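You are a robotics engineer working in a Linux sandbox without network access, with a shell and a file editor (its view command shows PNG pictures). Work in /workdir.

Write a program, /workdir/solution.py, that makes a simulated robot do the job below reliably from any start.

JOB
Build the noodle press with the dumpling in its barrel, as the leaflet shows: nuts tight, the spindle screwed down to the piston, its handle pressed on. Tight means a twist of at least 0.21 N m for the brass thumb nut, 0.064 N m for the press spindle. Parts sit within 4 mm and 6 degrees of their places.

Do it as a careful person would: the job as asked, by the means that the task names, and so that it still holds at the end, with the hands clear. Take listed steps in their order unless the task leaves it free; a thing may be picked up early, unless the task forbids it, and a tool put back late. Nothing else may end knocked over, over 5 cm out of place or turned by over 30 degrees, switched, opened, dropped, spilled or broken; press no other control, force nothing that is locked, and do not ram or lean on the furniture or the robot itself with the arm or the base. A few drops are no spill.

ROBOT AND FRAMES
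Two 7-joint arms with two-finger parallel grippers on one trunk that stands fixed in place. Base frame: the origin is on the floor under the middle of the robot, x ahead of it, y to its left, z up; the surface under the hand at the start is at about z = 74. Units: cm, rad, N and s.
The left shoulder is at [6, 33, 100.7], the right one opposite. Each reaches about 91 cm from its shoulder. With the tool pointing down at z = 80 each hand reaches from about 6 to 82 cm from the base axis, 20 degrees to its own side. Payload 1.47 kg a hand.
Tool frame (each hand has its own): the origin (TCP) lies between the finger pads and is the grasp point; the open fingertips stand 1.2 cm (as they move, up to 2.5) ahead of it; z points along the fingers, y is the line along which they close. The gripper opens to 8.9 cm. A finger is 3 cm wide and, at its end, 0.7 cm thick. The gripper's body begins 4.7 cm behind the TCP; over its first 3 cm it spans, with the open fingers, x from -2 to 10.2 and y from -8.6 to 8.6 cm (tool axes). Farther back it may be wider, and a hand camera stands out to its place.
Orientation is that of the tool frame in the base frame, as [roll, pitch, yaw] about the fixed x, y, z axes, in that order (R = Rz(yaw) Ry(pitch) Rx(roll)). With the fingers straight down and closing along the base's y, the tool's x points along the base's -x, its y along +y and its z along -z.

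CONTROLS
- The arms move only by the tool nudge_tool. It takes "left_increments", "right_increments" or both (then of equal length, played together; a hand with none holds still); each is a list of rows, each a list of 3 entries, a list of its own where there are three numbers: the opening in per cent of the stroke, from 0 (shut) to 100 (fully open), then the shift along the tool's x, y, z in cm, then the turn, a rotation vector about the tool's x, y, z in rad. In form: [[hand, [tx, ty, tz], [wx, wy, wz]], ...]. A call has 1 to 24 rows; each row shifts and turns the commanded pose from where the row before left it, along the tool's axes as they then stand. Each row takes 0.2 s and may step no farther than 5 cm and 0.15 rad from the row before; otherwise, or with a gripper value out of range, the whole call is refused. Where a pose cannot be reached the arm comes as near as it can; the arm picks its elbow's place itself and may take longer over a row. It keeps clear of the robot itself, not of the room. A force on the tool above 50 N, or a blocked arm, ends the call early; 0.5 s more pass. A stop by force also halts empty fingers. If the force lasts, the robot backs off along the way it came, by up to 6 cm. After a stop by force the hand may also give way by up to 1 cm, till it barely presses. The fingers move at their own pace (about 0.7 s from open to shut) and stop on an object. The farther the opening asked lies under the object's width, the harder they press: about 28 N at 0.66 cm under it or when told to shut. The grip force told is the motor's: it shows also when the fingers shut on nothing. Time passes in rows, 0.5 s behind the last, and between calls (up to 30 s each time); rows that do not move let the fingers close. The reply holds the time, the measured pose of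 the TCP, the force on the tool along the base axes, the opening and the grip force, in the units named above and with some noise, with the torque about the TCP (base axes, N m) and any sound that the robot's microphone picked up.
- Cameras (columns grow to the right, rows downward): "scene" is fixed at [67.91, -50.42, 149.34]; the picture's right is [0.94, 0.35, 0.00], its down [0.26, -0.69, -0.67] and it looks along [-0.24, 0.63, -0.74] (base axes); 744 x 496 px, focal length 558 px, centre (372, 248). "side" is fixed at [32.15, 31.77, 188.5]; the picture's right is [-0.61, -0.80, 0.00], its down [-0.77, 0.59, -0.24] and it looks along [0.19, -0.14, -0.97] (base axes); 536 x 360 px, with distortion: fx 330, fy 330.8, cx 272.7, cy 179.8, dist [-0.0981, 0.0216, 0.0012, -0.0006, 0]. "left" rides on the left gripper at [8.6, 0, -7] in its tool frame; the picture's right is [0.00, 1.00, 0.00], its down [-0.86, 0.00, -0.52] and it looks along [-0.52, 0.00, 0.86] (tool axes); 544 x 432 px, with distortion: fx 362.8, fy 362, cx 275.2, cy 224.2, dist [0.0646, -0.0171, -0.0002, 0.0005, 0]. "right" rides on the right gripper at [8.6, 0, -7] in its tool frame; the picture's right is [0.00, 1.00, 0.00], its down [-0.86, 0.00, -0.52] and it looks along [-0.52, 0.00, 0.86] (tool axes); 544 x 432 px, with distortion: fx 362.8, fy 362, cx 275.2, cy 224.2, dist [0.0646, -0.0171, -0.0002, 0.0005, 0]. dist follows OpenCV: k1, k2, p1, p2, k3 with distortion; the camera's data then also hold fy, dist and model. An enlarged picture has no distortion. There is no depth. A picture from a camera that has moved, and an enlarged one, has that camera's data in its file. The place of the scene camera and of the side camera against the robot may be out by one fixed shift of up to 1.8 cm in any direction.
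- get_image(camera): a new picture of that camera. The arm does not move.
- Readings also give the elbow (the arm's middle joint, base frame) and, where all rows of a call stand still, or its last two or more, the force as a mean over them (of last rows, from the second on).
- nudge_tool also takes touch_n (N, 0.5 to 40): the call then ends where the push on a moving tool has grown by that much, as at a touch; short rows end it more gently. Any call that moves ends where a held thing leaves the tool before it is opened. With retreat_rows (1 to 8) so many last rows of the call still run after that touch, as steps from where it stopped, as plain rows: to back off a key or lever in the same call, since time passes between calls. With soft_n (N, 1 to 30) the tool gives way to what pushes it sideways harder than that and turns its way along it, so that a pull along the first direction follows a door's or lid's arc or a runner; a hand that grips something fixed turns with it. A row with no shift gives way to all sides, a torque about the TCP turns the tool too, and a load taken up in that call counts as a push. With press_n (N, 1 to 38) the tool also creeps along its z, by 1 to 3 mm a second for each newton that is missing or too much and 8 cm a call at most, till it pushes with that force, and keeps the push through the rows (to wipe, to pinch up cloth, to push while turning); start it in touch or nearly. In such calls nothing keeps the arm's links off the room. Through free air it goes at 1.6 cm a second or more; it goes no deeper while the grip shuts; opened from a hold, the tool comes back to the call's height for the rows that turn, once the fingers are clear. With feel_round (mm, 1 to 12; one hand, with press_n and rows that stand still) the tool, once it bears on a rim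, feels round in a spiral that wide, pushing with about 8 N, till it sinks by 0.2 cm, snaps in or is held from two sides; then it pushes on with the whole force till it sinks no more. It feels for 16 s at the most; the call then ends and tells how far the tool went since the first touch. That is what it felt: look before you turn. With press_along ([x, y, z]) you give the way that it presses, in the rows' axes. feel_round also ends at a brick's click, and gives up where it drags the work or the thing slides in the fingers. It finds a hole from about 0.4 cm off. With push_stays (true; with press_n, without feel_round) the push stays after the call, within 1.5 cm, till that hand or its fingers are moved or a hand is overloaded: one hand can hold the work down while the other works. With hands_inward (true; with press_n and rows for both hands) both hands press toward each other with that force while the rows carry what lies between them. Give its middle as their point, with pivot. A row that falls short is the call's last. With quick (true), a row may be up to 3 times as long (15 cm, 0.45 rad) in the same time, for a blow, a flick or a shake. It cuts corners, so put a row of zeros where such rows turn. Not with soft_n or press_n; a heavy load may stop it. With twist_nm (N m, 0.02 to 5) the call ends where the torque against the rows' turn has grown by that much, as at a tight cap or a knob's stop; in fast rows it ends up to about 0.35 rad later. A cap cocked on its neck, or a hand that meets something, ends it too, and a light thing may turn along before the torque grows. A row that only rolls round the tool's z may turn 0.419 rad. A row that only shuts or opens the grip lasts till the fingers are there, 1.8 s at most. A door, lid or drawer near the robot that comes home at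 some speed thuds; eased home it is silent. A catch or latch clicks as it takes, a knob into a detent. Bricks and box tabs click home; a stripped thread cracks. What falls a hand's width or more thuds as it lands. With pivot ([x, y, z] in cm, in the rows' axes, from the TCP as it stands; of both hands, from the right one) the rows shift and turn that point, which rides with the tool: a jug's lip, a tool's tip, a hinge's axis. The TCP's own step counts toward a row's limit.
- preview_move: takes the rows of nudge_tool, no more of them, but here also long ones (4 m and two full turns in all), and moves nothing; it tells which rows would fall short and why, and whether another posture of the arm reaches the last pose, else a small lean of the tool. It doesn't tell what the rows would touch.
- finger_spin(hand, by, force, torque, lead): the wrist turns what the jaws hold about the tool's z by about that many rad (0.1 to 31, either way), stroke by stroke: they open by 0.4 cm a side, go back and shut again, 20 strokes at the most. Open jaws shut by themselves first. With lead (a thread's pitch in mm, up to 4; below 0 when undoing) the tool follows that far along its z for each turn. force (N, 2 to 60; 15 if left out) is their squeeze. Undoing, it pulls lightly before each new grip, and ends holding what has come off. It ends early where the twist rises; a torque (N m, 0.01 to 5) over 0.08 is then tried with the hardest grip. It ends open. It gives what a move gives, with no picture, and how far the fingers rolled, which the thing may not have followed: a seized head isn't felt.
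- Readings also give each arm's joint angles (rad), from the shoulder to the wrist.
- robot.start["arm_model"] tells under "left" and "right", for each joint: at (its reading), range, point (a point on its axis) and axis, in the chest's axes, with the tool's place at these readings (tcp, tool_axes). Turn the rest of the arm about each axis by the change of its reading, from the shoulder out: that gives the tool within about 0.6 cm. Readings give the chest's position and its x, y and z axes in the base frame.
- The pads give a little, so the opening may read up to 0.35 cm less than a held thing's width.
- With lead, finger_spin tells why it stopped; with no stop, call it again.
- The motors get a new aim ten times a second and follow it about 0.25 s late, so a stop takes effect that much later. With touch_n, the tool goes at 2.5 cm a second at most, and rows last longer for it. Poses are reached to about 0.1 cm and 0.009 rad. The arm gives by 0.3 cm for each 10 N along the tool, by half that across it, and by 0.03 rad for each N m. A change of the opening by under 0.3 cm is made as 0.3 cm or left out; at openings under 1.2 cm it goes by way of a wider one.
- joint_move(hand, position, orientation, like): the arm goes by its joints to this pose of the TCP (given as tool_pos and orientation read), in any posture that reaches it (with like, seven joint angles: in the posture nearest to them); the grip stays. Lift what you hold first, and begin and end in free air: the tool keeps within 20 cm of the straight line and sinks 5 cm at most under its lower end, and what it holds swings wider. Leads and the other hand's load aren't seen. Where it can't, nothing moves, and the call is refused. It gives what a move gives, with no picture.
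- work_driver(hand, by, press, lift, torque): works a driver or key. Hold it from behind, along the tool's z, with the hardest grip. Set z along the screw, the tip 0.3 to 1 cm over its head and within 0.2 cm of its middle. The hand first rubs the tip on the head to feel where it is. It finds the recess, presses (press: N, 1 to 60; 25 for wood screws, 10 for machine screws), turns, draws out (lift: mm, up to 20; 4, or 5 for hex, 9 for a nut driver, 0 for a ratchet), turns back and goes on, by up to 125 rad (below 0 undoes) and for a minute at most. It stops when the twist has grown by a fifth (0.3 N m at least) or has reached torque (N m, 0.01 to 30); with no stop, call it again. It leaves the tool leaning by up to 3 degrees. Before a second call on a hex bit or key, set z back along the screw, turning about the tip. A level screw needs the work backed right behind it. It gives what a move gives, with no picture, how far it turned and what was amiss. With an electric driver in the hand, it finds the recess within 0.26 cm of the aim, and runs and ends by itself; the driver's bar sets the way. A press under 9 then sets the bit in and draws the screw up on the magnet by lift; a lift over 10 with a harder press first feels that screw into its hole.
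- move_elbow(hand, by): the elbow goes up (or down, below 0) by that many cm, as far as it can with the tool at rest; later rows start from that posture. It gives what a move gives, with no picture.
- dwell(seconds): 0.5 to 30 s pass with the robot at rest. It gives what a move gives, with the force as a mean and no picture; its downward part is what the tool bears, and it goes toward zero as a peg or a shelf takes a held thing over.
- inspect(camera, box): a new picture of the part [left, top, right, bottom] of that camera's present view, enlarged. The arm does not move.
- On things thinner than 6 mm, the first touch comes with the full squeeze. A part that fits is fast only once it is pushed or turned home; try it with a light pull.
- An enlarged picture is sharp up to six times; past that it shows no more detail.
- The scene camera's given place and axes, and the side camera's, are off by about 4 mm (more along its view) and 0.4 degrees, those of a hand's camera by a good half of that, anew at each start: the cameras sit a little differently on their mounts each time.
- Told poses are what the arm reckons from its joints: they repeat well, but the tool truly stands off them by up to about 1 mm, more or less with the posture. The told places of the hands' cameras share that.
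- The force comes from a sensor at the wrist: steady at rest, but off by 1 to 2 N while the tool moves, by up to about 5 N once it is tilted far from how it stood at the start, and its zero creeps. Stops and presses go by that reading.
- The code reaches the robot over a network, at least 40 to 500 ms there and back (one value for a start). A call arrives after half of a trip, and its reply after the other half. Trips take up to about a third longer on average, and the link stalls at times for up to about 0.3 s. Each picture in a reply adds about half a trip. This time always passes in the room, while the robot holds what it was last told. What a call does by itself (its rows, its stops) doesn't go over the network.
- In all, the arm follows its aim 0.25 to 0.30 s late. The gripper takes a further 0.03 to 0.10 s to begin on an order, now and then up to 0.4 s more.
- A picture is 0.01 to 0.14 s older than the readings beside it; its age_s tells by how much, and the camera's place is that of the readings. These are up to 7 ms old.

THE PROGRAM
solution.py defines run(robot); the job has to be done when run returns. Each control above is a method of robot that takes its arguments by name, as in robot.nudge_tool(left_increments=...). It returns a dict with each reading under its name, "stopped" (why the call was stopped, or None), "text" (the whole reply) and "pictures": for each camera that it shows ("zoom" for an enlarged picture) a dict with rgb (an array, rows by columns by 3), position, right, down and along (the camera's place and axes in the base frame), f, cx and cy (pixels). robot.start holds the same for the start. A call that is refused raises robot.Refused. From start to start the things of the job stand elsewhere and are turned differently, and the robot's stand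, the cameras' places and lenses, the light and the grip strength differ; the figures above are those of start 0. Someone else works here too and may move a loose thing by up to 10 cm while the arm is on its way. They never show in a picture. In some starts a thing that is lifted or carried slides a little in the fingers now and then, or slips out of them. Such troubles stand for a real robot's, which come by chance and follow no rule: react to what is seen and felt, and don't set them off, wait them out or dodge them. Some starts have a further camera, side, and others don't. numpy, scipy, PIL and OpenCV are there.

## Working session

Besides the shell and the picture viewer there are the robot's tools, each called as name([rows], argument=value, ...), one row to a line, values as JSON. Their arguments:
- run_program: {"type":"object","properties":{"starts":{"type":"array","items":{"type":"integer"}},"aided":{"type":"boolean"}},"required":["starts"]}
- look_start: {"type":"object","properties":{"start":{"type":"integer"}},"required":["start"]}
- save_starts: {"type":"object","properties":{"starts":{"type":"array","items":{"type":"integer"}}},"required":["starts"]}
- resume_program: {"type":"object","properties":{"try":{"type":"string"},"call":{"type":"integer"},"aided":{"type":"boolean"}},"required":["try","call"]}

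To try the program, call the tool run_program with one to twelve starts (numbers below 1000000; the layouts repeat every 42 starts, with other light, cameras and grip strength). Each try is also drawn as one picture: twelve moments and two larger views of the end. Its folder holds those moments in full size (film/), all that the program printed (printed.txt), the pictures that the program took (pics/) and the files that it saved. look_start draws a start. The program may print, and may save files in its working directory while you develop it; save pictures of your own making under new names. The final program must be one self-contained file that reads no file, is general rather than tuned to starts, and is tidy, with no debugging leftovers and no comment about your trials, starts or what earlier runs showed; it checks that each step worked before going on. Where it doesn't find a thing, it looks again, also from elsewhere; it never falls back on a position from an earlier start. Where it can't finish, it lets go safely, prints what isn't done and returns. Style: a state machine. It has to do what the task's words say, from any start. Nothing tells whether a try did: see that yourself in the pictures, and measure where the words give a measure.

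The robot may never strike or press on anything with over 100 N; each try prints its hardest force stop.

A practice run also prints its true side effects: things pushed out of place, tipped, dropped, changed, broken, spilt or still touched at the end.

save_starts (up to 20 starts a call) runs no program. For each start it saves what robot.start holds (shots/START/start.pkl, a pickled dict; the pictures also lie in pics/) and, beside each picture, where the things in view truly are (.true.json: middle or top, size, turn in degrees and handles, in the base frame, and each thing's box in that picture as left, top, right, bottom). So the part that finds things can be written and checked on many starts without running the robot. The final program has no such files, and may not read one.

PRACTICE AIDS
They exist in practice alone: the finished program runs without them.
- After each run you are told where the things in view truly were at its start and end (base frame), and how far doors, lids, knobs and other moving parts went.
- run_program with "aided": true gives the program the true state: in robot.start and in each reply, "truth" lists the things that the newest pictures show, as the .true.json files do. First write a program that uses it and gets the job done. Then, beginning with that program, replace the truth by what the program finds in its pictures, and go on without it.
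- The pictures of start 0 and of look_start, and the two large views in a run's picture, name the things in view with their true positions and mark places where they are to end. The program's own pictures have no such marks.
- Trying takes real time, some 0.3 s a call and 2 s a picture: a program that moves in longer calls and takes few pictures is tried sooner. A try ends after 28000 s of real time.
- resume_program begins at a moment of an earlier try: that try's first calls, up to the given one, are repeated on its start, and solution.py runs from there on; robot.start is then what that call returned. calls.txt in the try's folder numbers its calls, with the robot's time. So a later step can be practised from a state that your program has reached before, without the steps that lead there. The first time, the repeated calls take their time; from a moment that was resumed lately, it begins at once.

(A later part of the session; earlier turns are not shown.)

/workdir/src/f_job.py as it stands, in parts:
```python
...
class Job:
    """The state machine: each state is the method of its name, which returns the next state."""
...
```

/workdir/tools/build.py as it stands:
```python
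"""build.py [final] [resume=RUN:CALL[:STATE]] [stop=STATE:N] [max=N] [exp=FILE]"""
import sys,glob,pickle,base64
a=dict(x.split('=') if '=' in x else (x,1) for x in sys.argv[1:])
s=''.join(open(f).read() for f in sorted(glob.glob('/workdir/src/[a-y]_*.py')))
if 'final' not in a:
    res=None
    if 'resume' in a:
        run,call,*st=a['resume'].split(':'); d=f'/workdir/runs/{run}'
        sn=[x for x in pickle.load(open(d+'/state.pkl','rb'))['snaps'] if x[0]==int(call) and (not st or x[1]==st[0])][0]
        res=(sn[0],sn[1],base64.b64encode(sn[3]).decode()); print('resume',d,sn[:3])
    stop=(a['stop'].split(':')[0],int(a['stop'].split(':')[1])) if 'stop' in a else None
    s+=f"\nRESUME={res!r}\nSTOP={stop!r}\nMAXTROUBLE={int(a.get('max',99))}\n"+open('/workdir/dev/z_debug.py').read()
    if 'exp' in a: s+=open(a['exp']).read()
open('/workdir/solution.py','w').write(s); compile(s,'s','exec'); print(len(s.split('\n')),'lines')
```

resume_program(try="034_start19", call=138, aided=true)

```text
start 19: the program ran to its end; ended at 311 s after 31 calls; force stops 0; side effects: none; picture: runs/038_start19/film.png
truly, at the start (base frame, cm): cast iron press foot middle [45.4, 24.6, 75.6], turned -90.0 degrees; catch dish middle [35.7, 45.0, 75.2], turned -90.0 degrees; three-cornered plate middle [37.0, 65.5, 74.8], turned -90.0 degrees; three-armed yoke middle [52.5, 65.5, 75.4], turned -90.0 degrees; press leg middle [57.2, 6.5, 84.4], turned -90.0 degrees; brass sleeve middle [47.7, 6.5, 79.1], turned -90.0 degrees; press leg middle [57.2, -1.0, 84.4], turned -90.0 degrees; brass sleeve middle [47.7, -1.0, 79.1], turned -90.0 degrees; press leg middle [57.2, -8.5, 84.4], turned -90.0 degrees; brass sleeve middle [47.7, -8.5, 79.1], turned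 -90.0 degrees; holed die cup middle [46.7, 44.0, 75.6], turned -90.0 degrees; press barrel middle [47.7, -18.0, 77.5], turned -90.0 degrees; rice dumpling middle [33.7, -18.0, 76.1], turned -90.0 degrees; press piston middle [39.2, -8.5, 77.0], turned -90.0 degrees; brass thumb nut middle [32.2, 6.5, 75.1], turned -90.0 degrees; brass thumb nut middle [32.2, -1.0, 75.1], turned -90.0 degrees
truly, at the end (base frame, cm): cast iron press foot middle [45.4, 24.0, 75.6], turned -91.0 degrees; catch dish middle [45.6, 24.1, 76.2], turned 161.0 degrees; three-cornered plate middle [37.0, 65.5, 74.8], turned -90.0 degrees; three-armed yoke middle [52.5, 65.5, 75.4], turned -90.0 degrees; press leg middle [52.6, 23.8, 85.4], turned -2.0 degrees; brass sleeve middle [47.7, 6.5, 79.1], turned -90.0 degrees; press leg middle [57.2, -1.0, 84.4], turned -90.0 degrees; brass sleeve middle [47.7, -1.0, 79.1], turned -90.0 degrees; press leg middle [57.2, -8.5, 84.4], turned -90.0 degrees; brass sleeve middle [47.7, -8.5, 79.1], turned -90.0 degrees; holed die cup middle [46.7, 44.0, 75.6], turned -90.0 degrees; press barrel middle [47.7, -18.0, 77.5], turned -90.0 degrees; rice dumpling middle [33.7, -18.0, 76.1], turned -90.0 degrees; press piston middle [39.2, -8.5, 77.0], turned -90.0 degrees; brass thumb nut middle [32.2, 6.5, 75.1], turned -90.0 degrees; brass thumb nut middle [32.2, -1.0, 75.1], turned -90.0 degrees
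  jump leg [-0.31 -0.27  0.96] in CHECK (call 1003)
  (call 1003, CHECK)
leg: it is not in its place
  jump leg [-0.07 -0.55  1.05] in SEARCH (call 1010)
The noodle press is built.
left 16
```

```bash
cd /workdir; grep -n "^[A-Z]" runs/032_start3/log.txt | sed -n 24,34p; grep -n "^[A-Z]" runs/032_start5/log.txt | sed -n 1,14p; python3 tools/build.py resume=032_start3:106:CHECK stop=CHOOSE:14
```

```text
176:REACH leg call 88 t 215 right lean 15 facing 345->165 
187:GRASP leg call 94 t 230 
191:ALIGN leg call 97 t 239 
202:SEAT leg call 101 t 248 
207:RELEASE leg call 104 t 259 
210:CHECK leg call 106 t 263 
217:FIND_PRESS leg call 109 t 266 
221:TROUBLE the press is nowhere to be seen
222:RECOVER leg call 109 t 266 
223:CHECK leg call 109 t 266 
230:FIND_PRESS leg call 112 t 269 
1:SURVEY dish call 0 t 0 
50:CHOOSE dish call 28 t 60 
51:REACH dish call 28 t 60 left lean 1 facing 345->0 
61:GRASP dish call 33 t 94 
65:ALIGN dish call 36 t 99 
76:SEAT dish call 40 t 107 
81:RELEASE dish call 43 t 113 
84:CHECK dish call 45 t 115 
92:TROUBLE it is not in its place
93:RECOVER dish call 48 t 118 
94:SEARCH dish call 48 t 118 
126:CHOOSE dish call 70 t 163 
127:TROUBLE no hand can bring the dish to the press
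128:RECOVER dish call 70 t 163 
resume /workdir/runs/032_start3 (106, 'CHECK', 'leg')
1772 lines
```

resume_program(try="032_start3", call=106, aided=true)

```text
start 3: the program ran to its end; ended at 693 s after 188 calls; force stops 0; side effects: none; picture: runs/039_start3/film.png
truly, at the start (base frame, cm): cast iron press foot middle [61.2, 25.0, 75.6], turned -90.0 degrees; catch dish middle [49.8, 46.4, 75.2], turned -92.0 degrees; three-cornered plate middle [51.7, 66.8, 74.8], turned -92.0 degrees; three-armed yoke middle [67.2, 66.3, 75.4], turned -92.0 degrees; press leg middle [72.3, 6.3, 84.4], turned -91.0 degrees; brass sleeve middle [62.8, 6.4, 79.1], turned -91.0 degrees; press leg middle [72.2, -1.2, 84.4], turned -91.0 degrees; brass sleeve middle [62.7, -1.1, 79.1], turned -91.0 degrees; press leg middle [72.1, -8.7, 84.4], turned -91.0 degrees; brass sleeve middle [62.6, -8.6, 79.1], turned -91.0 degrees; holed die cup middle [60.8, 45.0, 75.6], turned -92.0 degrees; press barrel middle [62.5, -18.1, 77.5], turned -91.0 degrees; rice dumpling middle [48.5, -18.0, 76.1], turned -91.0 degrees; press piston middle [54.1, -8.5, 77.0], turned -91.0 degrees; brass thumb nut middle [47.3, 6.5, 75.1], turned -91.0 degrees; brass thumb nut middle [47.2, -1.0, 75.1], turned -91.0 degrees
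truly, at the end (base frame, cm): cast iron press foot middle [61.8, 22.3, 75.6], turned -131.0 degrees; catch dish middle [61.6, 22.4, 76.2], turned -102.0 degrees; three-cornered plate middle [51.7, 66.8, 74.8], turned -92.0 degrees; three-armed yoke middle [67.2, 66.3, 75.4], turned -92.0 degrees; press leg middle [59.3, 7.3, 75.3], turned 106.0 degrees; brass sleeve middle [62.8, 5.7, 79.1], turned -91.0 degrees; press leg middle [79.7, 30.2, 74.9], turned 3.0 degrees; brass sleeve middle [62.7, -1.7, 79.1], turned -91.0 degrees; press leg middle [55.0, 20.0, 85.4], turned -71.0 degrees; brass sleeve middle [62.6, -9.2, 79.1], turned -91.0 degrees; holed die cup middle [60.8, 45.0, 75.6], turned -92.0 degrees; press barrel middle [62.5, -18.5, 77.5], turned -91.0 degrees; rice dumpling middle [48.5, -18.4, 76.1], turned -91.0 degrees; press piston middle [54.1, -8.9, 77.0], turned -91.0 degrees; brass thumb nut middle [47.3, 6.1, 75.1], turned -91.0 degrees; brass thumb nut middle [47.2, -1.4, 75.1], turned -91.0 degrees
  (call 115, FIND_PRESS)
leg: the press is nowhere to be seen
  jump foot [ 0.68 -2.7   0.  ] in FIND_PRESS (call 124)
  (call 124, FIND_PRESS)
leg: the press has been moved
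  (call 127, CHECK)
leg: it is not in its place
  (call 160, SEARCH)
leg: it is nowhere to be seen
  (call 194, SEARCH)
leg: it is nowhere to be seen
  (call 226, SEARCH)
leg: it is nowhere to be seen
  (call 258, SEARCH)
leg: it is nowhere to be seen
  (call 293, SEARCH)
leg: it is nowhere to be seen
Not done: leg, plate, cup, barrel, dumpling, piston, sleeve, sleeve, sleeve, yoke, nut, nut, nut, spindle, handle
clock 692.9 calls 294 left to do 15
```

```bash
cd /workdir; cat > dev/x4.py <<'EOF'
_iip = Job.is_in_place
def _once(self, body, views):
    r = _iip(self, body, views); print('verdict', r); Job.is_in_place = _iip
    return False
Job.is_in_place = _once
EOF
python3 tools/build.py resume=032_start5:45:CHECK stop=CHOOSE:17 exp=dev/x4.py
```

```text
resume /workdir/runs/032_start5 (45, 'CHECK', 'dish')
1777 lines
```

resume_program(try="032_start5", call=45, aided=true)

```text
start 5: the program ran to its end; ended at 169 s after 31 calls; force stops 0; side effects: none; picture: runs/040_start5/film.png
truly, at the start (base frame, cm): cast iron press foot middle [57.5, 25.5, 75.6], turned -89.0 degrees; catch dish middle [45.6, 45.7, 75.2], turned -89.0 degrees; three-cornered plate middle [46.6, 66.2, 74.8], turned -89.0 degrees; three-armed yoke middle [62.1, 66.4, 75.4], turned -89.0 degrees; press leg middle [66.4, 7.3, 84.4], turned -88.0 degrees; brass sleeve middle [56.9, 6.9, 79.1], turned -88.0 degrees; press leg middle [66.7, -0.2, 84.4], turned -88.0 degrees; brass sleeve middle [57.2, -0.5, 79.1], turned -88.0 degrees; press leg middle [67.0, -7.7, 84.4], turned -88.0 degrees; brass sleeve middle [57.5, -8.0, 79.1], turned -88.0 degrees; holed die cup middle [56.7, 44.9, 75.6], turned -89.0 degrees; press barrel middle [57.8, -17.5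, 77.5], turned -88.0 degrees; rice dumpling middle [43.9, -18.0, 76.1], turned -88.0 degrees; press piston middle [49.0, -8.4, 77.0], turned -88.0 degrees; brass thumb nut middle [41.5, 6.4, 75.1], turned -88.0 degrees; brass thumb nut middle [41.7, -1.1, 75.1], turned -88.0 degrees
truly, at the end (base frame, cm): cast iron press foot middle [57.5, 25.5, 75.6], turned -89.0 degrees; catch dish middle [57.6, 25.5, 76.2], turned -74.0 degrees; three-cornered plate middle [46.6, 66.2, 74.8], turned -89.0 degrees; three-armed yoke middle [62.1, 66.4, 75.4], turned -89.0 degrees; press leg middle [66.4, 7.3, 84.4], turned -88.0 degrees; brass sleeve middle [56.9, 6.9, 79.1], turned -88.0 degrees; press leg middle [66.7, -0.2, 84.4], turned -88.0 degrees; brass sleeve middle [57.2, -0.5, 79.1], turned -88.0 degrees; press leg middle [67.0, -7.7, 84.4], turned -88.0 degrees; brass sleeve middle [57.5, -8.0, 79.1], turned -88.0 degrees; holed die cup middle [56.7, 44.9, 75.6], turned -89.0 degrees; press barrel middle [57.8, -17.5, 77.5], turned -88.0 degrees; rice dumpling middle [43.9, -18.0, 76.1], turned -88.0 degrees; press piston middle [49.0, -8.4, 77.0], turned -88.0 degrees; brass thumb nut middle [41.5, 6.4, 75.1], turned -88.0 degrees; brass thumb nut middle [41.7, -1.1, 75.1], turned -88.0 degrees
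verdict True
  (call 48, CHECK)
dish: it is not in its place
The noodle press is built.
clock 168.7 calls 76 left to do 17
```

```bash
cd /workdir; python3 tools/build.py
```

```text
1772 lines
```

run_program(starts=[27,28,29,30,32,33,34,35,36,37,38,39], aided=true)

```text
start 27: the program ran to its end; ended at 1250 s after 655 calls; force stops 0; side effects: none; picture: runs/041_start27/film.png
truly, at the start (base frame, cm): cast iron press foot middle [61.2, 15.0, 75.6], turned -90.0 degrees; catch dish middle [50.5, 35.6, 75.2], turned -88.0 degrees; three-cornered plate middle [51.2, 56.2, 74.8], turned -88.0 degrees; three-armed yoke middle [66.7, 56.6, 75.4], turned -88.0 degrees; press leg middle [72.2, -3.5, 84.4], turned -90.0 degrees; brass sleeve middle [62.7, -3.5, 79.1], turned -90.0 degrees; press leg middle [72.2, -11.0, 84.4], turned -90.0 degrees; brass sleeve middle [62.7, -11.0, 79.1], turned -90.0 degrees; press leg middle [72.2, -18.5, 84.4], turned -90.0 degrees; brass sleeve middle [62.7, -18.5, 79.1], turned -90.0 degrees; holed die cup middle [61.5, 34.9, 75.6], turned -88.0 degrees; press barrel middle [62.7, -28.0, 77.5], turned -90.0 degrees; rice dumpling middle [48.7, -28.0, 76.1], turned -90.0 degrees; press piston middle [54.2, -18.5, 77.0], turned -90.0 degrees; brass thumb nut middle [47.2, -3.5, 75.1], turned -90.0 degrees; brass thumb nut middle [47.2, -11.0, 75.1], turned -90.0 degrees
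truly, at the end (base frame, cm): cast iron press foot middle [61.2, 15.0, 75.6], turned -90.0 degrees; catch dish middle [61.2, 15.1, 76.2], turned -73.0 degrees; three-cornered plate middle [63.0, 15.0, 83.6], turned -90.0 degrees; three-armed yoke middle [63.0, 15.0, 94.5], turned -90.0 degrees; press leg middle [68.4, 15.0, 85.4], turned -92.0 degrees; brass sleeve middle [68.4, 15.0, 88.7], turned -46.0 degrees; press leg middle [57.6, 21.2, 85.4], turned 29.0 degrees; brass sleeve middle [57.6, 21.3, 88.7], turned -29.0 degrees; press leg middle [57.6, 8.8, 85.4], turned -32.0 degrees; brass sleeve middle [57.5, 8.8, 88.7], turned 0.0 degrees; holed die cup middle [61.2, 14.9, 84.4], turned 152.0 degrees; press barrel middle [61.2, 15.0, 86.7], turned 15.0 degrees; rice dumpling middle [61.2, 15.0, 85.3], turned -105.0 degrees; press piston middle [61.2, 15.0, 89.6], turned -135.0 degrees; brass thumb nut middle [68.4, 15.0, 95.0], turned -110.0 degrees; brass thumb nut middle [57.6, 21.2, 95.0], turned -129.0 degrees
  long seat handle (call 637)
The noodle press is built.
clock 1249.7 calls 655 left to do 0

start 28: the program ran to its end; ended at 1445 s after 669 calls; force stops 0; side effects: none; picture: runs/041_start28/film.png
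truly, at the start (base frame, cm): cast iron press foot middle [46.2, 15.0, 75.6], turned -90.0 degrees; catch dish middle [36.0, 34.5, 75.2], turned -90.0 degrees; three-cornered plate middle [37.2, 55.0, 74.8], turned -90.0 degrees; three-armed yoke middle [52.7, 55.1, 75.4], turned -90.0 degrees; press leg middle [57.2, -3.5, 84.4], turned -90.0 degrees; brass sleeve middle [47.7, -3.5, 79.1], turned -90.0 degrees; press leg middle [57.2, -11.0, 84.4], turned -90.0 degrees; brass sleeve middle [47.7, -11.0, 79.1], turned -90.0 degrees; press leg middle [57.2, -18.5, 84.4], turned -90.0 degrees; brass sleeve middle [47.7, -18.5, 79.1], turned -90.0 degrees; holed die cup middle [47.0, 33.6, 75.6], turned -90.0 degrees; press barrel middle [47.7, -28.0, 77.5], turned -90.0 degrees; rice dumpling middle [33.7, -28.0, 76.1], turned -90.0 degrees; press piston middle [39.2, -18.5, 77.0], turned -90.0 degrees; brass thumb nut middle [32.2, -3.5, 75.1], turned -90.0 degrees; brass thumb nut middle [32.2, -11.0, 75.1], turned -90.0 degrees
truly, at the end (base frame, cm): cast iron press foot middle [46.2, 15.0, 75.6], turned -90.0 degrees; catch dish middle [46.2, 15.0, 76.2], turned -90.0 degrees; three-cornered plate middle [45.3, 13.4, 83.6], turned 150.0 degrees; three-armed yoke middle [48.0, 15.1, 94.5], turned -90.0 degrees; press leg middle [53.4, 15.0, 85.4], turned -92.0 degrees; brass sleeve middle [53.4, 15.1, 88.7], turned -58.0 degrees; press leg middle [42.6, 21.2, 85.4], turned -62.0 degrees; brass sleeve middle [42.7, 21.3, 88.7], turned -59.0 degrees; press leg middle [42.6, 8.8, 85.4], turned -32.0 degrees; brass sleeve middle [42.6, 8.8, 88.7], turned -60.0 degrees; holed die cup middle [46.3, 15.0, 84.4], turned 150.0 degrees; press barrel middle [46.4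, 15.0, 86.7], turned -60.0 degrees; rice dumpling middle [46.4, 14.9, 85.3], turned -80.0 degrees; press piston middle [46.4, 15.0, 89.6], turned -45.0 degrees; brass thumb nut middle [53.4, 15.0, 95.0], turned -115.0 degrees; brass thumb nut middle [42.6, 21.2, 95.0], turned -174.0 degrees
  long seat sleeve (call 281)
  (call 476, REACH)
nut: it is not where it was
  long seat spindle (call 583)
  long seat handle (call 652)
The noodle press is built.
clock 1444.4 calls 669 left to do 0

start 29: the program ran to its end; ended at 1371 s after 677 calls; force stops 0; side effects: none; picture: runs/041_start29/film.png
truly, at the start (base frame, cm): cast iron press foot middle [56.2, 10.0, 75.6], turned -90.0 degrees; catch dish middle [45.4, 30.2, 75.2], turned -90.0 degrees; three-cornered plate middle [46.6, 50.7, 74.8], turned -90.0 degrees; three-armed yoke middle [62.1, 50.8, 75.4], turned -90.0 degrees; press leg middle [67.2, -8.5, 84.4], turned -90.0 degrees; brass sleeve middle [57.7, -8.5, 79.1], turned -90.0 degrees; press leg middle [67.2, -16.0, 84.4], turned -90.0 degrees; brass sleeve middle [57.7, -16.0, 79.1], turned -90.0 degrees; press leg middle [67.2, -23.5, 84.4], turned -90.0 degrees; brass sleeve middle [57.7, -23.5, 79.1], turned -90.0 degrees; holed die cup middle [56.4, 29.3, 75.6], turned -90.0 degrees; press barrel middle [57.7, -33.0, 77.5], turned -90.0 degrees; rice dumpling middle [43.7, -33.0, 76.1], turned -90.0 degrees; press piston middle [49.2, -23.5, 77.0], turned -90.0 degrees; brass thumb nut middle [42.2, -8.5, 75.1], turned -90.0 degrees; brass thumb nut middle [42.2, -16.0, 75.1], turned -90.0 degrees
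truly, at the end (base frame, cm): cast iron press foot middle [56.2, 10.0, 75.6], turned -90.0 degrees; catch dish middle [56.3, 10.1, 76.2], turned -87.0 degrees; three-cornered plate middle [58.0, 10.0, 83.6], turned -90.0 degrees; three-armed yoke middle [58.0, 10.0, 94.5], turned -90.0 degrees; press leg middle [63.4, 10.0, 85.4], turned -2.0 degrees; brass sleeve middle [63.4, 10.0, 88.7], turned -58.0 degrees; press leg middle [52.6, 16.3, 85.4], turned 28.0 degrees; brass sleeve middle [52.6, 16.3, 88.7], turned -29.0 degrees; press leg middle [52.6, 3.8, 85.4], turned -32.0 degrees; brass sleeve middle [52.6, 3.8, 88.7], turned -61.0 degrees; holed die cup middle [56.2, 10.0, 84.4], turned -93.0 degrees; press barrel middle [56.2, 10.0, 86.7], turned 3.0 degrees; rice dumpling middle [56.2, 10.0, 85.3], turned -131.0 degrees; press piston middle [56.1, 9.9, 89.6], turned -120.0 degrees; brass thumb nut middle [63.4, 10.0, 95.0], turned -111.0 degrees; brass thumb nut middle [52.6, 16.3, 95.0], turned -174.0 degrees
  long seat leg (call 87)
  (call 316, GRASP)
nut: it is not in the fingers
  (call 335, GRASP)
nut: the left hand fell short: stopped in row 5 (left hand): the held thing left the tool; the commanded pose is now the measured one
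The noodle press is built.
clock 1370.7 calls 677 left to do 0

start 30: the program ran to its end; ended at 1374 s after 672 calls; force stops 0; side effects: none; picture: runs/041_start30/film.png
truly, at the start (base frame, cm): cast iron press foot middle [47.4, 25.4, 75.6], turned -91.0 degrees; catch dish middle [36.0, 46.3, 75.2], turned -86.0 degrees; three-cornered plate middle [36.0, 66.8, 74.8], turned -86.0 degrees; three-armed yoke middle [51.5, 67.8, 75.4], turned -86.0 degrees; press leg middle [57.2, 6.5, 84.4], turned -90.0 degrees; brass sleeve middle [47.7, 6.5, 79.1], turned -90.0 degrees; press leg middle [57.2, -1.0, 84.4], turned -90.0 degrees; brass sleeve middle [47.7, -1.0, 79.1], turned -90.0 degrees; press leg middle [57.2, -8.5, 84.4], turned -90.0 degrees; brass sleeve middle [47.7, -8.5, 79.1], turned -90.0 degrees; holed die cup middle [47.1, 46.0, 75.6], turned -86.0 degrees; press barrel middle [47.7, -18.0, 77.5], turned -90.0 degrees; rice dumpling middle [33.7, -18.0, 76.1], turned -90.0 degrees; press piston middle [39.2, -8.5, 77.0], turned -90.0 degrees; brass thumb nut middle [32.2, 6.5, 75.1], turned -90.0 degrees; brass thumb nut middle [32.2, -1.0, 75.1], turned -90.0 degrees
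truly, at the end (base frame, cm): cast iron press foot middle [47.4, 25.4, 75.6], turned -91.0 degrees; catch dish middle [47.4, 25.3, 76.2], turned -72.0 degrees; three-cornered plate middle [49.2, 25.3, 83.6], turned -91.0 degrees; three-armed yoke middle [49.3, 25.3, 94.5], turned -91.0 degrees; press leg middle [54.6, 25.3, 85.4], turned -2.0 degrees; brass sleeve middle [54.6, 25.2, 88.7], turned -46.0 degrees; press leg middle [43.9, 31.7, 85.4], turned -63.0 degrees; brass sleeve middle [43.9, 31.7, 88.7], turned -46.0 degrees; press leg middle [43.8, 19.2, 85.4], turned -33.0 degrees; brass sleeve middle [43.8, 19.1, 88.7], turned -59.0 degrees; holed die cup middle [47.4, 25.4, 84.4], turned 153.0 degrees; press barrel middle [47.5, 25.5, 86.7], turned -105.0 degrees; rice dumpling middle [47.4, 25.4, 85.3], turned -82.0 degrees; press piston middle [47.4, 25.4, 89.6], turned -45.0 degrees; brass thumb nut middle [54.6, 25.3, 95.0], turned -112.0 degrees; brass thumb nut middle [43.9, 31.7, 95.0], turned -116.0 degrees
  long seat leg (call 88)
  long seat cup (call 162)
  long seat barrel (call 188)
  long seat piston (call 233)
  (call 489, GRASP)
nut: it is not in the fingers
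  long seat handle (call 666)
The noodle press is built.
clock 1373.7 calls 672 left to do 0

start 32: the program ran to its end; ended at 1274 s after 632 calls; force stops 0; side effects: none; picture: runs/041_start32/film.png
truly, at the start (base frame, cm): cast iron press foot middle [51.2, 30.0, 75.6], turned -90.0 degrees; catch dish middle [39.8, 49.5, 75.2], turned -90.0 degrees; three-cornered plate middle [41.1, 70.1, 74.8], turned -90.0 degrees; three-armed yoke middle [56.6, 70.1, 75.4], turned -90.0 degrees; press leg middle [62.2, 11.5, 84.4], turned -90.0 degrees; brass sleeve middle [52.7, 11.5, 79.1], turned -90.0 degrees; press leg middle [62.2, 4.0, 84.4], turned -90.0 degrees; brass sleeve middle [52.7, 4.0, 79.1], turned -90.0 degrees; press leg middle [62.2, -3.5, 84.4], turned -90.0 degrees; brass sleeve middle [52.7, -3.5, 79.1], turned -90.0 degrees; holed die cup middle [50.8, 48.6, 75.6], turned -90.0 degrees; press barrel middle [52.7, -13.0, 77.5], turned -90.0 degrees; rice dumpling middle [38.7, -13.0, 76.1], turned -90.0 degrees; press piston middle [44.2, -3.5, 77.0], turned -90.0 degrees; brass thumb nut middle [37.2, 11.5, 75.1], turned -90.0 degrees; brass thumb nut middle [37.2, 4.0, 75.1], turned -90.0 degrees
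truly, at the end (base frame, cm): cast iron press foot middle [51.2, 30.0, 75.6], turned -90.0 degrees; catch dish middle [51.2, 30.0, 76.2], turned -74.0 degrees; three-cornered plate middle [53.0, 30.0, 83.6], turned -90.0 degrees; three-armed yoke middle [53.0, 30.0, 94.5], turned -90.0 degrees; press leg middle [58.4, 30.0, 85.4], turned -2.0 degrees; brass sleeve middle [58.4, 30.0, 88.7], turned -44.0 degrees; press leg middle [47.6, 36.2, 85.4], turned -62.0 degrees; brass sleeve middle [47.7, 36.2, 88.7], turned -44.0 degrees; press leg middle [47.6, 23.8, 85.4], turned -32.0 degrees; brass sleeve middle [47.7, 23.8, 88.7], turned -58.0 degrees; holed die cup middle [51.2, 30.0, 84.4], turned 151.0 degrees; press barrel middle [51.3, 29.9, 86.7], turned 15.0 degrees; rice dumpling middle [51.2, 29.8, 85.3], turned -81.0 degrees; press piston middle [51.3, 30.0, 89.6], turned -45.0 degrees; brass thumb nut middle [58.4, 30.0, 95.0], turned -115.0 degrees; brass thumb nut middle [47.6, 36.2, 95.0], turned -113.0 degrees
  long seat leg (call 108)
  long seat cup (call 155)
The noodle press is built.
clock 1274.2 calls 632 left to do 0

start 33: the program ran to its end; ended at 1511 s after 651 calls; force stops 0; side effects: none; picture: runs/041_start33/film.png
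truly, at the start (base frame, cm): cast iron press foot middle [46.2, 10.0, 75.6], turned -90.0 degrees; catch dish middle [35.6, 29.9, 75.2], turned -88.0 degrees; three-cornered plate middle [36.2, 50.5, 74.8], turned -88.0 degrees; three-armed yoke middle [51.7, 50.9, 75.4], turned -88.0 degrees; press leg middle [57.2, -8.5, 84.4], turned -90.0 degrees; brass sleeve middle [47.7, -8.5, 79.1], turned -90.0 degrees; press leg middle [57.2, -16.0, 84.4], turned -90.0 degrees; brass sleeve middle [47.7, -16.0, 79.1], turned -90.0 degrees; press leg middle [57.2, -23.5, 84.4], turned -90.0 degrees; brass sleeve middle [47.7, -23.5, 79.1], turned -90.0 degrees; holed die cup middle [46.6, 29.3, 75.6], turned -88.0 degrees; press barrel middle [47.7, -33.0, 77.5], turned -90.0 degrees; rice dumpling middle [33.7, -33.0, 76.1], turned -90.0 degrees; press piston middle [39.2, -23.5, 77.0], turned -90.0 degrees; brass thumb nut middle [32.2, -8.5, 75.1], turned -90.0 degrees; brass thumb nut middle [32.2, -16.0, 75.1], turned -90.0 degrees
truly, at the end (base frame, cm): cast iron press foot middle [47.0, 9.8, 75.6], turned -91.0 degrees; catch dish middle [46.9, 10.1, 76.2], turned -92.0 degrees; three-cornered plate middle [48.7, 9.8, 83.6], turned -91.0 degrees; three-armed yoke middle [48.8, 9.8, 94.5], turned -92.0 degrees; press leg middle [54.2, 9.7, 85.4], turned -93.0 degrees; brass sleeve middle [54.2, 9.6, 88.7], turned -75.0 degrees; press leg middle [43.5, 16.2, 85.4], turned -63.0 degrees; brass sleeve middle [43.6, 16.2, 88.7], turned -60.0 degrees; press leg middle [43.2, 3.7, 85.4], turned -33.0 degrees; brass sleeve middle [43.2, 3.7, 88.7], turned -62.0 degrees; holed die cup middle [46.9, 9.8, 84.4], turned -91.0 degrees; press barrel middle [47.0,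 9.8, 86.7], turned -1.0 degrees; rice dumpling middle [46.9, 9.8, 85.3], turned 55.0 degrees; press piston middle [47.1, 9.8, 89.6], turned -47.0 degrees; brass thumb nut middle [54.2, 9.7, 95.0], turned -113.0 degrees; brass thumb nut middle [43.5, 16.1, 95.0], turned 180.0 degrees
  jump foot [ 0.76 -0.15 -0.  ] in CHECK (call 69)
  long seat cup (call 151)
  (call 183, REACH)
dumpling: it is not where it was
  long seat spindle (call 584)
The noodle press is built.
clock 1511.2 calls 651 left to do 0

start 34: the program ran to its end; ended at 672 s after 261 calls; force stops 1, the hardest at 127 N; side effects: none; picture: runs/041_start34/film.png
truly, at the start (base frame, cm): cast iron press foot middle [66.2, 10.0, 75.6], turned -90.0 degrees; catch dish middle [54.7, 32.1, 75.2], turned -89.0 degrees; three-cornered plate middle [55.6, 52.7, 74.8], turned -89.0 degrees; three-armed yoke middle [71.1, 53.0, 75.4], turned -89.0 degrees; press leg middle [77.2, -8.5, 84.4], turned -90.0 degrees; brass sleeve middle [67.7, -8.5, 79.1], turned -90.0 degrees; press leg middle [77.2, -16.0, 84.4], turned -90.0 degrees; brass sleeve middle [67.7, -16.0, 79.1], turned -90.0 degrees; press leg middle [77.2, -23.5, 84.4], turned -90.0 degrees; brass sleeve middle [67.7, -23.5, 79.1], turned -90.0 degrees; holed die cup middle [65.8, 31.4, 75.6], turned -89.0 degrees; press barrel middle [67.7, -33.0, 77.5], turned -90.0 degrees; rice dumpling middle [53.7, -33.0, 76.1], turned -90.0 degrees; press piston middle [59.2, -23.5, 77.0], turned -90.0 degrees; brass thumb nut middle [52.2, -8.5, 75.1], turned -90.0 degrees; brass thumb nut middle [52.2, -16.0, 75.1], turned -90.0 degrees
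truly, at the end (base frame, cm): cast iron press foot middle [66.5, 11.2, 75.6], turned -94.0 degrees; catch dish middle [66.8, 11.0, 76.2], turned -79.0 degrees; three-cornered plate middle [65.4, 9.9, 83.0], turned 147.0 degrees; three-armed yoke middle [71.1, 53.0, 75.4], turned -89.0 degrees; press leg middle [73.6, 10.9, 85.5], turned -4.0 degrees; brass sleeve middle [67.7, -8.5, 79.1], turned -90.0 degrees; press leg middle [69.6, 5.5, 77.7], turned 26.0 degrees; brass sleeve middle [67.7, -16.0, 79.1], turned -90.0 degrees; press leg middle [62.3, 5.6, 85.5], turned -34.0 degrees; brass sleeve middle [67.7, -23.5, 79.1], turned -90.0 degrees; holed die cup middle [66.3, 11.6, 83.5], turned -96.0 degrees; press barrel middle [65.2, 13.5, 86.3], turned -151.0 degrees; rice dumpling middle [53.7, -33.0, 76.1], turned -90.0 degrees; press piston middle [59.2, -23.5, 77.0], turned -90.0 degrees; brass thumb nut middle [52.2, -8.5, 75.1], turned -90.0 degrees; brass thumb nut middle [52.2, -16.0, 75.1], turned -90.0 degrees
  jump foot [0.32 1.13 0.  ] in CHECK (call 109)
  long seat barrel (call 197)
  (call 202, CHECK)
barrel: it is not in its place
  (call 230, REACH)
barrel: it is not where it was
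  (call 245, CHOOSE)
barrel: no hand can bring the barrel to the press
  jump barrel [ 0.03 -0.06  0.97] in SEARCH (call 248)
  (call 248, CHOOSE)
barrel: no hand can bring the barrel to the press
  (call 251, CHOOSE)
barrel: no hand can bring the barrel to the press
  jump barrel [-0.01  0.07  0.96] in SEARCH (call 254)
  (call 254, CHOOSE)
barrel: no hand can bring the barrel to the press
  jump barrel [0.16 0.07 1.  ] in SEARCH (call 257)
  (call 257, CHOOSE)
barrel: no hand can bring the barrel to the press
  (call 260, CHOOSE)
barrel: no hand can bring the barrel to the press
Not done: barrel, dumpling, piston, sleeve, sleeve, sleeve, yoke, nut, nut, nut, spindle, handle
clock 671.4 calls 261 left to do 12

start 35: the program ran to its end; ended at 1225 s after 629 calls; force stops 0; side effects: none; picture: runs/041_start35/film.png
truly, at the start (base frame, cm): cast iron press foot middle [45.8, 24.5, 75.6], turned -89.0 degrees; catch dish middle [34.2, 45.9, 75.2], turned -92.0 degrees; three-cornered plate middle [36.0, 66.3, 74.8], turned -92.0 degrees; three-armed yoke middle [51.5, 65.9, 75.4], turned -92.0 degrees; press leg middle [57.2, 6.5, 84.4], turned -90.0 degrees; brass sleeve middle [47.7, 6.5, 79.1], turned -90.0 degrees; press leg middle [57.2, -1.0, 84.4], turned -90.0 degrees; brass sleeve middle [47.7, -1.0, 79.1], turned -90.0 degrees; press leg middle [57.2, -8.5, 84.4], turned -90.0 degrees; brass sleeve middle [47.7, -8.5, 79.1], turned -90.0 degrees; holed die cup middle [45.1, 44.6, 75.6], turned -92.0 degrees; press barrel middle [47.7, -18.0, 77.5], turned -90.0 degrees; rice dumpling middle [33.7, -18.0, 76.1], turned -90.0 degrees; press piston middle [39.2, -8.5, 77.0], turned -90.0 degrees; brass thumb nut middle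 [32.2, 6.5, 75.1], turned -90.0 degrees; brass thumb nut middle [32.2, -1.0, 75.1], turned -90.0 degrees
truly, at the end (base frame, cm): cast iron press foot middle [45.9, 24.5, 75.6], turned -89.0 degrees; catch dish middle [45.8, 24.5, 76.2], turned -76.0 degrees; three-cornered plate middle [47.7, 24.5, 83.6], turned -89.0 degrees; three-armed yoke middle [47.7, 24.5, 94.5], turned -89.0 degrees; press leg middle [53.0, 24.6, 85.4], turned -1.0 degrees; brass sleeve middle [53.1, 24.6, 88.7], turned -58.0 degrees; press leg middle [42.2, 30.7, 85.4], turned -61.0 degrees; brass sleeve middle [42.2, 30.7, 88.7], turned -42.0 degrees; press leg middle [42.3, 18.2, 85.4], turned -32.0 degrees; brass sleeve middle [42.3, 18.2, 88.7], turned -70.0 degrees; holed die cup middle [45.9, 24.5, 84.4], turned 154.0 degrees; press barrel middle [45.9, 24.4, 86.7], turned -105.0 degrees; rice dumpling middle [45.9, 24.5, 85.3], turned -80.0 degrees; press piston middle [46.0, 24.4, 89.6], turned -44.0 degrees; brass thumb nut middle [53.0, 24.6, 95.0], turned -110.0 degrees; brass thumb nut middle [42.2, 30.7, 95.0], turned -113.0 degrees
  long seat barrel (call 174)
The noodle press is built.
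clock 1224.8 calls 629 left to do 0

start 36: the program ran to its end; ended at 1340 s after 683 calls; force stops 0; side effects: none; picture: runs/041_start36/film.png
truly, at the start (base frame, cm): cast iron press foot middle [49.6, 15.2, 75.6], turned -90.0 degrees; catch dish middle [40.9, 36.2, 75.2], turned -87.0 degrees; three-cornered plate middle [41.2, 56.7, 74.8], turned -87.0 degrees; three-armed yoke middle [56.7, 57.5, 75.4], turned -87.0 degrees; press leg middle [62.2, -3.5, 84.4], turned -90.0 degrees; brass sleeve middle [52.7, -3.5, 79.1], turned -90.0 degrees; press leg middle [62.2, -11.0, 84.4], turned -90.0 degrees; brass sleeve middle [52.7, -11.0, 79.1], turned -90.0 degrees; press leg middle [62.2, -18.5, 84.4], turned -90.0 degrees; brass sleeve middle [52.7, -18.5, 79.1], turned -90.0 degrees; holed die cup middle [52.0, 35.7, 75.6], turned -87.0 degrees; press barrel middle [52.7, -28.0, 77.5], turned -90.0 degrees; rice dumpling middle [38.7, -28.0, 76.1], turned -90.0 degrees; press piston middle [44.2, -18.5, 77.0], turned -90.0 degrees; brass thumb nut middle [37.2, -3.5, 75.1], turned -90.0 degrees; brass thumb nut middle [37.2, -11.0, 75.1], turned -90.0 degrees
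truly, at the end (base frame, cm): cast iron press foot middle [49.8, 14.8, 75.6], turned -92.0 degrees; catch dish middle [50.0, 14.8, 76.2], turned -88.0 degrees; three-cornered plate middle [51.6, 14.7, 83.6], turned -93.0 degrees; three-armed yoke middle [51.6, 14.7, 94.5], turned -92.0 degrees; press leg middle [57.0, 14.5, 85.4], turned -94.0 degrees; brass sleeve middle [57.0, 14.5, 88.7], turned -61.0 degrees; press leg middle [46.5, 21.1, 85.4], turned -154.0 degrees; brass sleeve middle [46.5, 21.1, 88.7], turned -63.0 degrees; press leg middle [45.9, 8.7, 85.4], turned -33.0 degrees; brass sleeve middle [45.9, 8.7, 88.7], turned -63.0 degrees; holed die cup middle [49.7, 14.7, 84.4], turned -90.0 degrees; press barrel middle [49.8, 14.8, 86.7], turned -62.0 degrees; rice dumpling middle [49.7, 14.8, 85.3], turned -84.0 degrees; press piston middle [49.9, 14.8, 89.6], turned -47.0 degrees; brass thumb nut middle [57.0, 14.5, 95.0], turned -116.0 degrees; brass thumb nut middle [46.5, 21.1, 95.0], turned -132.0 degrees
  (call 67, CHECK)
leg: it is not in its place
  jump leg [-0.08 -0.02  0.93] in SEARCH (call 74)
  long seat cup (call 179)
The noodle press is built.
clock 1339.9 calls 683 left to do 0

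start 37: the program ran to its end; ended at 1234 s after 654 calls; force stops 0; side effects: none; picture: runs/041_start37/film.png
truly, at the start (base frame, cm): cast iron press foot middle [56.2, 30.0, 75.6], turned -90.0 degrees; catch dish middle [45.7, 50.0, 75.2], turned -90.0 degrees; three-cornered plate middle [47.0, 70.5, 74.8], turned -90.0 degrees; three-armed yoke middle [62.5, 70.5, 75.4], turned -90.0 degrees; press leg middle [66.8, 11.9, 84.4], turned -90.0 degrees; brass sleeve middle [57.3, 11.8, 79.1], turned -90.0 degrees; press leg middle [66.9, 4.4, 84.4], turned -90.0 degrees; brass sleeve middle [57.4, 4.3, 79.1], turned -90.0 degrees; press leg middle [66.9, -3.1, 84.4], turned -90.0 degrees; brass sleeve middle [57.4, -3.2, 79.1], turned -90.0 degrees; holed die cup middle [56.7, 49.0, 75.6], turned -90.0 degrees; press barrel middle [57.5, -12.7, 77.5], turned -90.0 degrees; rice dumpling middle [43.5, -12.8, 76.1], turned -90.0 degrees; press piston middle [48.9, -3.2, 77.0], turned -90.0 degrees; brass thumb nut middle [41.8, 11.7, 75.1], turned -90.0 degrees; brass thumb nut middle [41.9, 4.2, 75.1], turned -90.0 degrees
truly, at the end (base frame, cm): cast iron press foot middle [56.2, 30.0, 75.6], turned -90.0 degrees; catch dish middle [56.2, 30.0, 76.2], turned -73.0 degrees; three-cornered plate middle [58.0, 30.0, 83.6], turned -90.0 degrees; three-armed yoke middle [58.0, 30.0, 94.5], turned -90.0 degrees; press leg middle [63.4, 30.0, 85.4], turned -2.0 degrees; brass sleeve middle [63.4, 30.0, 88.7], turned -44.0 degrees; press leg middle [52.6, 36.2, 85.4], turned -62.0 degrees; brass sleeve middle [52.7, 36.3, 88.7], turned -35.0 degrees; press leg middle [52.6, 23.8, 85.4], turned -32.0 degrees; brass sleeve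 middle [52.6, 23.7, 88.7], turned -75.0 degrees; holed die cup middle [56.2, 30.0, 84.4], turned 150.0 degrees; press barrel middle [56.3, 30.0, 86.7], turned -105.0 degrees; rice dumpling middle [56.2, 29.9, 85.3], turned -81.0 degrees; press piston middle [56.3, 30.0, 89.6], turned -60.0 degrees; brass thumb nut middle [63.4, 30.0, 95.0], turned -113.0 degrees; brass thumb nut middle [52.6, 36.2, 95.0], turned -113.0 degrees
  long seat piston (call 212)
  (call 463, REACH)
nut: it is not where it was
  long seat handle (call 648)
The noodle press is built.
clock 1233.5 calls 654 left to do 0

start 38: the program ran to its end; ended at 1357 s after 678 calls; force stops 0; side effects: none; picture: runs/041_start38/film.png
truly, at the start (base frame, cm): cast iron press foot middle [61.2, 25.0, 75.6], turned -90.0 degrees; catch dish middle [49.2, 46.6, 75.2], turned -90.0 degrees; three-cornered plate middle [50.4, 67.1, 74.8], turned -90.0 degrees; three-armed yoke middle [65.9, 67.2, 75.4], turned -90.0 degrees; press leg middle [71.3, 6.5, 84.4], turned -88.0 degrees; brass sleeve middle [61.8, 6.2, 79.1], turned -88.0 degrees; press leg middle [71.5, -1.0, 84.4], turned -88.0 degrees; brass sleeve middle [62.0, -1.2, 79.1], turned -88.0 degrees; press leg middle [71.7, -8.5, 84.4], turned -88.0 degrees; brass sleeve middle [62.3, -8.7, 79.1], turned -88.0 degrees; holed die cup middle [60.2, 45.7, 75.6], turned -90.0 degrees; press barrel middle [62.5, -18.2, 77.5], turned -88.0 degrees; rice dumpling middle [48.5, -18.7, 76.1], turned -88.0 degrees; press piston middle [53.8, -9.0, 77.0], turned -88.0 degrees; brass thumb nut middle [46.3, 5.8, 75.1], turned -88.0 degrees; brass thumb nut middle [46.5, -1.7, 75.1], turned -88.0 degrees
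truly, at the end (base frame, cm): cast iron press foot middle [61.2, 25.0, 75.6], turned -90.0 degrees; catch dish middle [61.2, 25.0, 76.2], turned -73.0 degrees; three-cornered plate middle [63.0, 25.1, 83.6], turned -90.0 degrees; three-armed yoke middle [63.0, 25.1, 94.5], turned -90.0 degrees; press leg middle [68.4, 25.0, 85.4], turned -92.0 degrees; brass sleeve middle [68.4, 25.1, 88.7], turned -38.0 degrees; press leg middle [57.6, 31.3, 85.4], turned -152.0 degrees; brass sleeve middle [57.6, 31.3, 88.7], turned -40.0 degrees; press leg middle [57.6, 18.8, 85.4], turned -31.0 degrees; brass sleeve middle [57.7, 18.8, 88.7], turned -74.0 degrees; holed die cup middle [61.3, 25.0, 84.4], turned 136.0 degrees; press barrel middle [61.3, 25.0, 86.7], turned -117.0 degrees; rice dumpling middle [61.4, 25.0, 85.3], turned -79.0 degrees; press piston middle [61.4, 25.0, 89.6], turned -54.0 degrees; brass thumb nut middle [68.4, 25.0, 95.0], turned -112.0 degrees; brass thumb nut middle [57.6, 31.3, 95.0], turned -108.0 degrees
  (call 119, SEAT)
leg: it does not go in
  jump leg [ 0.31  0.4  -0.  ] in ALIGN (call 126)
  (call 167, GRASP)
cup: it is not in the fingers
  jump cup [ 0.06  0.02 -0.92] in SEARCH (call 176)
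  (call 227, GRASP)
dumpling: the left hand fell short: stopped in row 1 (left hand): the held thing left the tool; the commanded pose is now the measured one
  (call 332, ALIGN)
yoke: the left hand fell short: stopped in row 4 (left hand): the held thing left the tool; the commanded pose is now the measured one
The noodle press is built.
clock 1357.3 calls 678 left to do 0

start 39: the program ran to its end; ended at 624 s after 293 calls; force stops 0; side effects: none; picture: runs/041_start39/film.png
truly, at the start (base frame, cm): cast iron press foot middle [61.2, 15.0, 75.6], turned -90.0 degrees; catch dish middle [49.4, 35.9, 75.2], turned -93.0 degrees; three-cornered plate middle [51.8, 56.3, 74.8], turned -93.0 degrees; three-armed yoke middle [67.3, 55.4, 75.4], turned -93.0 degrees; press leg middle [72.2, -3.5, 84.4], turned -90.0 degrees; brass sleeve middle [62.7, -3.5, 79.1], turned -90.0 degrees; press leg middle [72.2, -11.0, 84.4], turned -90.0 degrees; brass sleeve middle [62.7, -11.0, 79.1], turned -90.0 degrees; press leg middle [72.2, -18.5, 84.4], turned -90.0 degrees; brass sleeve middle [62.7, -18.5, 79.1], turned -90.0 degrees; holed die cup middle [60.3, 34.3, 75.6], turned -93.0 degrees; press barrel middle [62.7, -28.0, 77.5], turned -90.0 degrees; rice dumpling middle [48.7, -28.0, 76.1], turned -90.0 degrees; press piston middle [54.2, -18.5, 77.0], turned -90.0 degrees; brass thumb nut middle [47.2, -3.5, 75.1], turned -90.0 degrees; brass thumb nut middle [47.2, -11.0, 75.1], turned -90.0 degrees
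truly, at the end (base frame, cm): cast iron press foot middle [62.4, 12.9, 75.6], turned -100.0 degrees; catch dish middle [62.3, 12.7, 76.2], turned -69.0 degrees; three-cornered plate middle [64.2, 12.7, 83.1], turned -102.0 degrees; three-armed yoke middle [67.3, 55.4, 75.4], turned -93.0 degrees; press leg middle [69.4, 11.9, 85.5], turned -100.0 degrees; brass sleeve middle [62.7, -3.5, 79.1], turned -90.0 degrees; press leg middle [63.3, 6.9, 77.6], turned 9.0 degrees; brass sleeve middle [62.7, -11.0, 79.1], turned -90.0 degrees; press leg middle [57.7, 7.7, 85.5], turned -40.0 degrees; brass sleeve middle [62.7, -18.5, 79.1], turned -90.0 degrees; holed die cup middle [64.4, 23.6, 76.1], turned -12.0 degrees; press barrel middle [62.7, -28.0, 77.5], turned -90.0 degrees; rice dumpling middle [48.7, -28.0, 76.1], turned -90.0 degrees; press piston middle [54.2, -18.5, 77.0], turned -90.0 degrees; brass thumb nut middle [47.2, -3.5, 75.1], turned -90.0 degrees; brass thumb nut middle [47.2, -11.0, 75.1], turned -90.0 degrees
  jump leg [ 0.1  -0.01  0.97] in CHECK (call 67)
  jump foot [ 1.22 -2.18 -0.  ] in FIND_PRESS (call 114)
  (call 114, FIND_PRESS)
leg: the press has been moved
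  jump leg [-0.07  0.05  1.16] in CHECK (call 117)
  (call 117, CHECK)
leg: it is not in its place
  jump leg [-0.04  0.16  1.2 ] in SEARCH (call 125)
  (call 183, ALIGN)
cup: the press does not show
  (call 190, ALIGN)
cup: the press does not show
  (call 224, SEAT)
cup: it does not go in
  long seat cup (call 243)
  (call 248, CHECK)
cup: it is not in its place
  (call 263, CHOOSE)
cup: no hand can bring the cup to the press
  (call 275, REACH)
cup: it is not where it was
  (call 285, CHOOSE)
cup: no hand can bring the cup to the press
  (call 292, CHOOSE)
cup: no hand can bring the cup to the press
Not done: cup, barrel, dumpling, piston, sleeve, sleeve, sleeve, yoke, nut, nut, nut, spindle, handle
clock 624.1 calls 293 left to do 13
```

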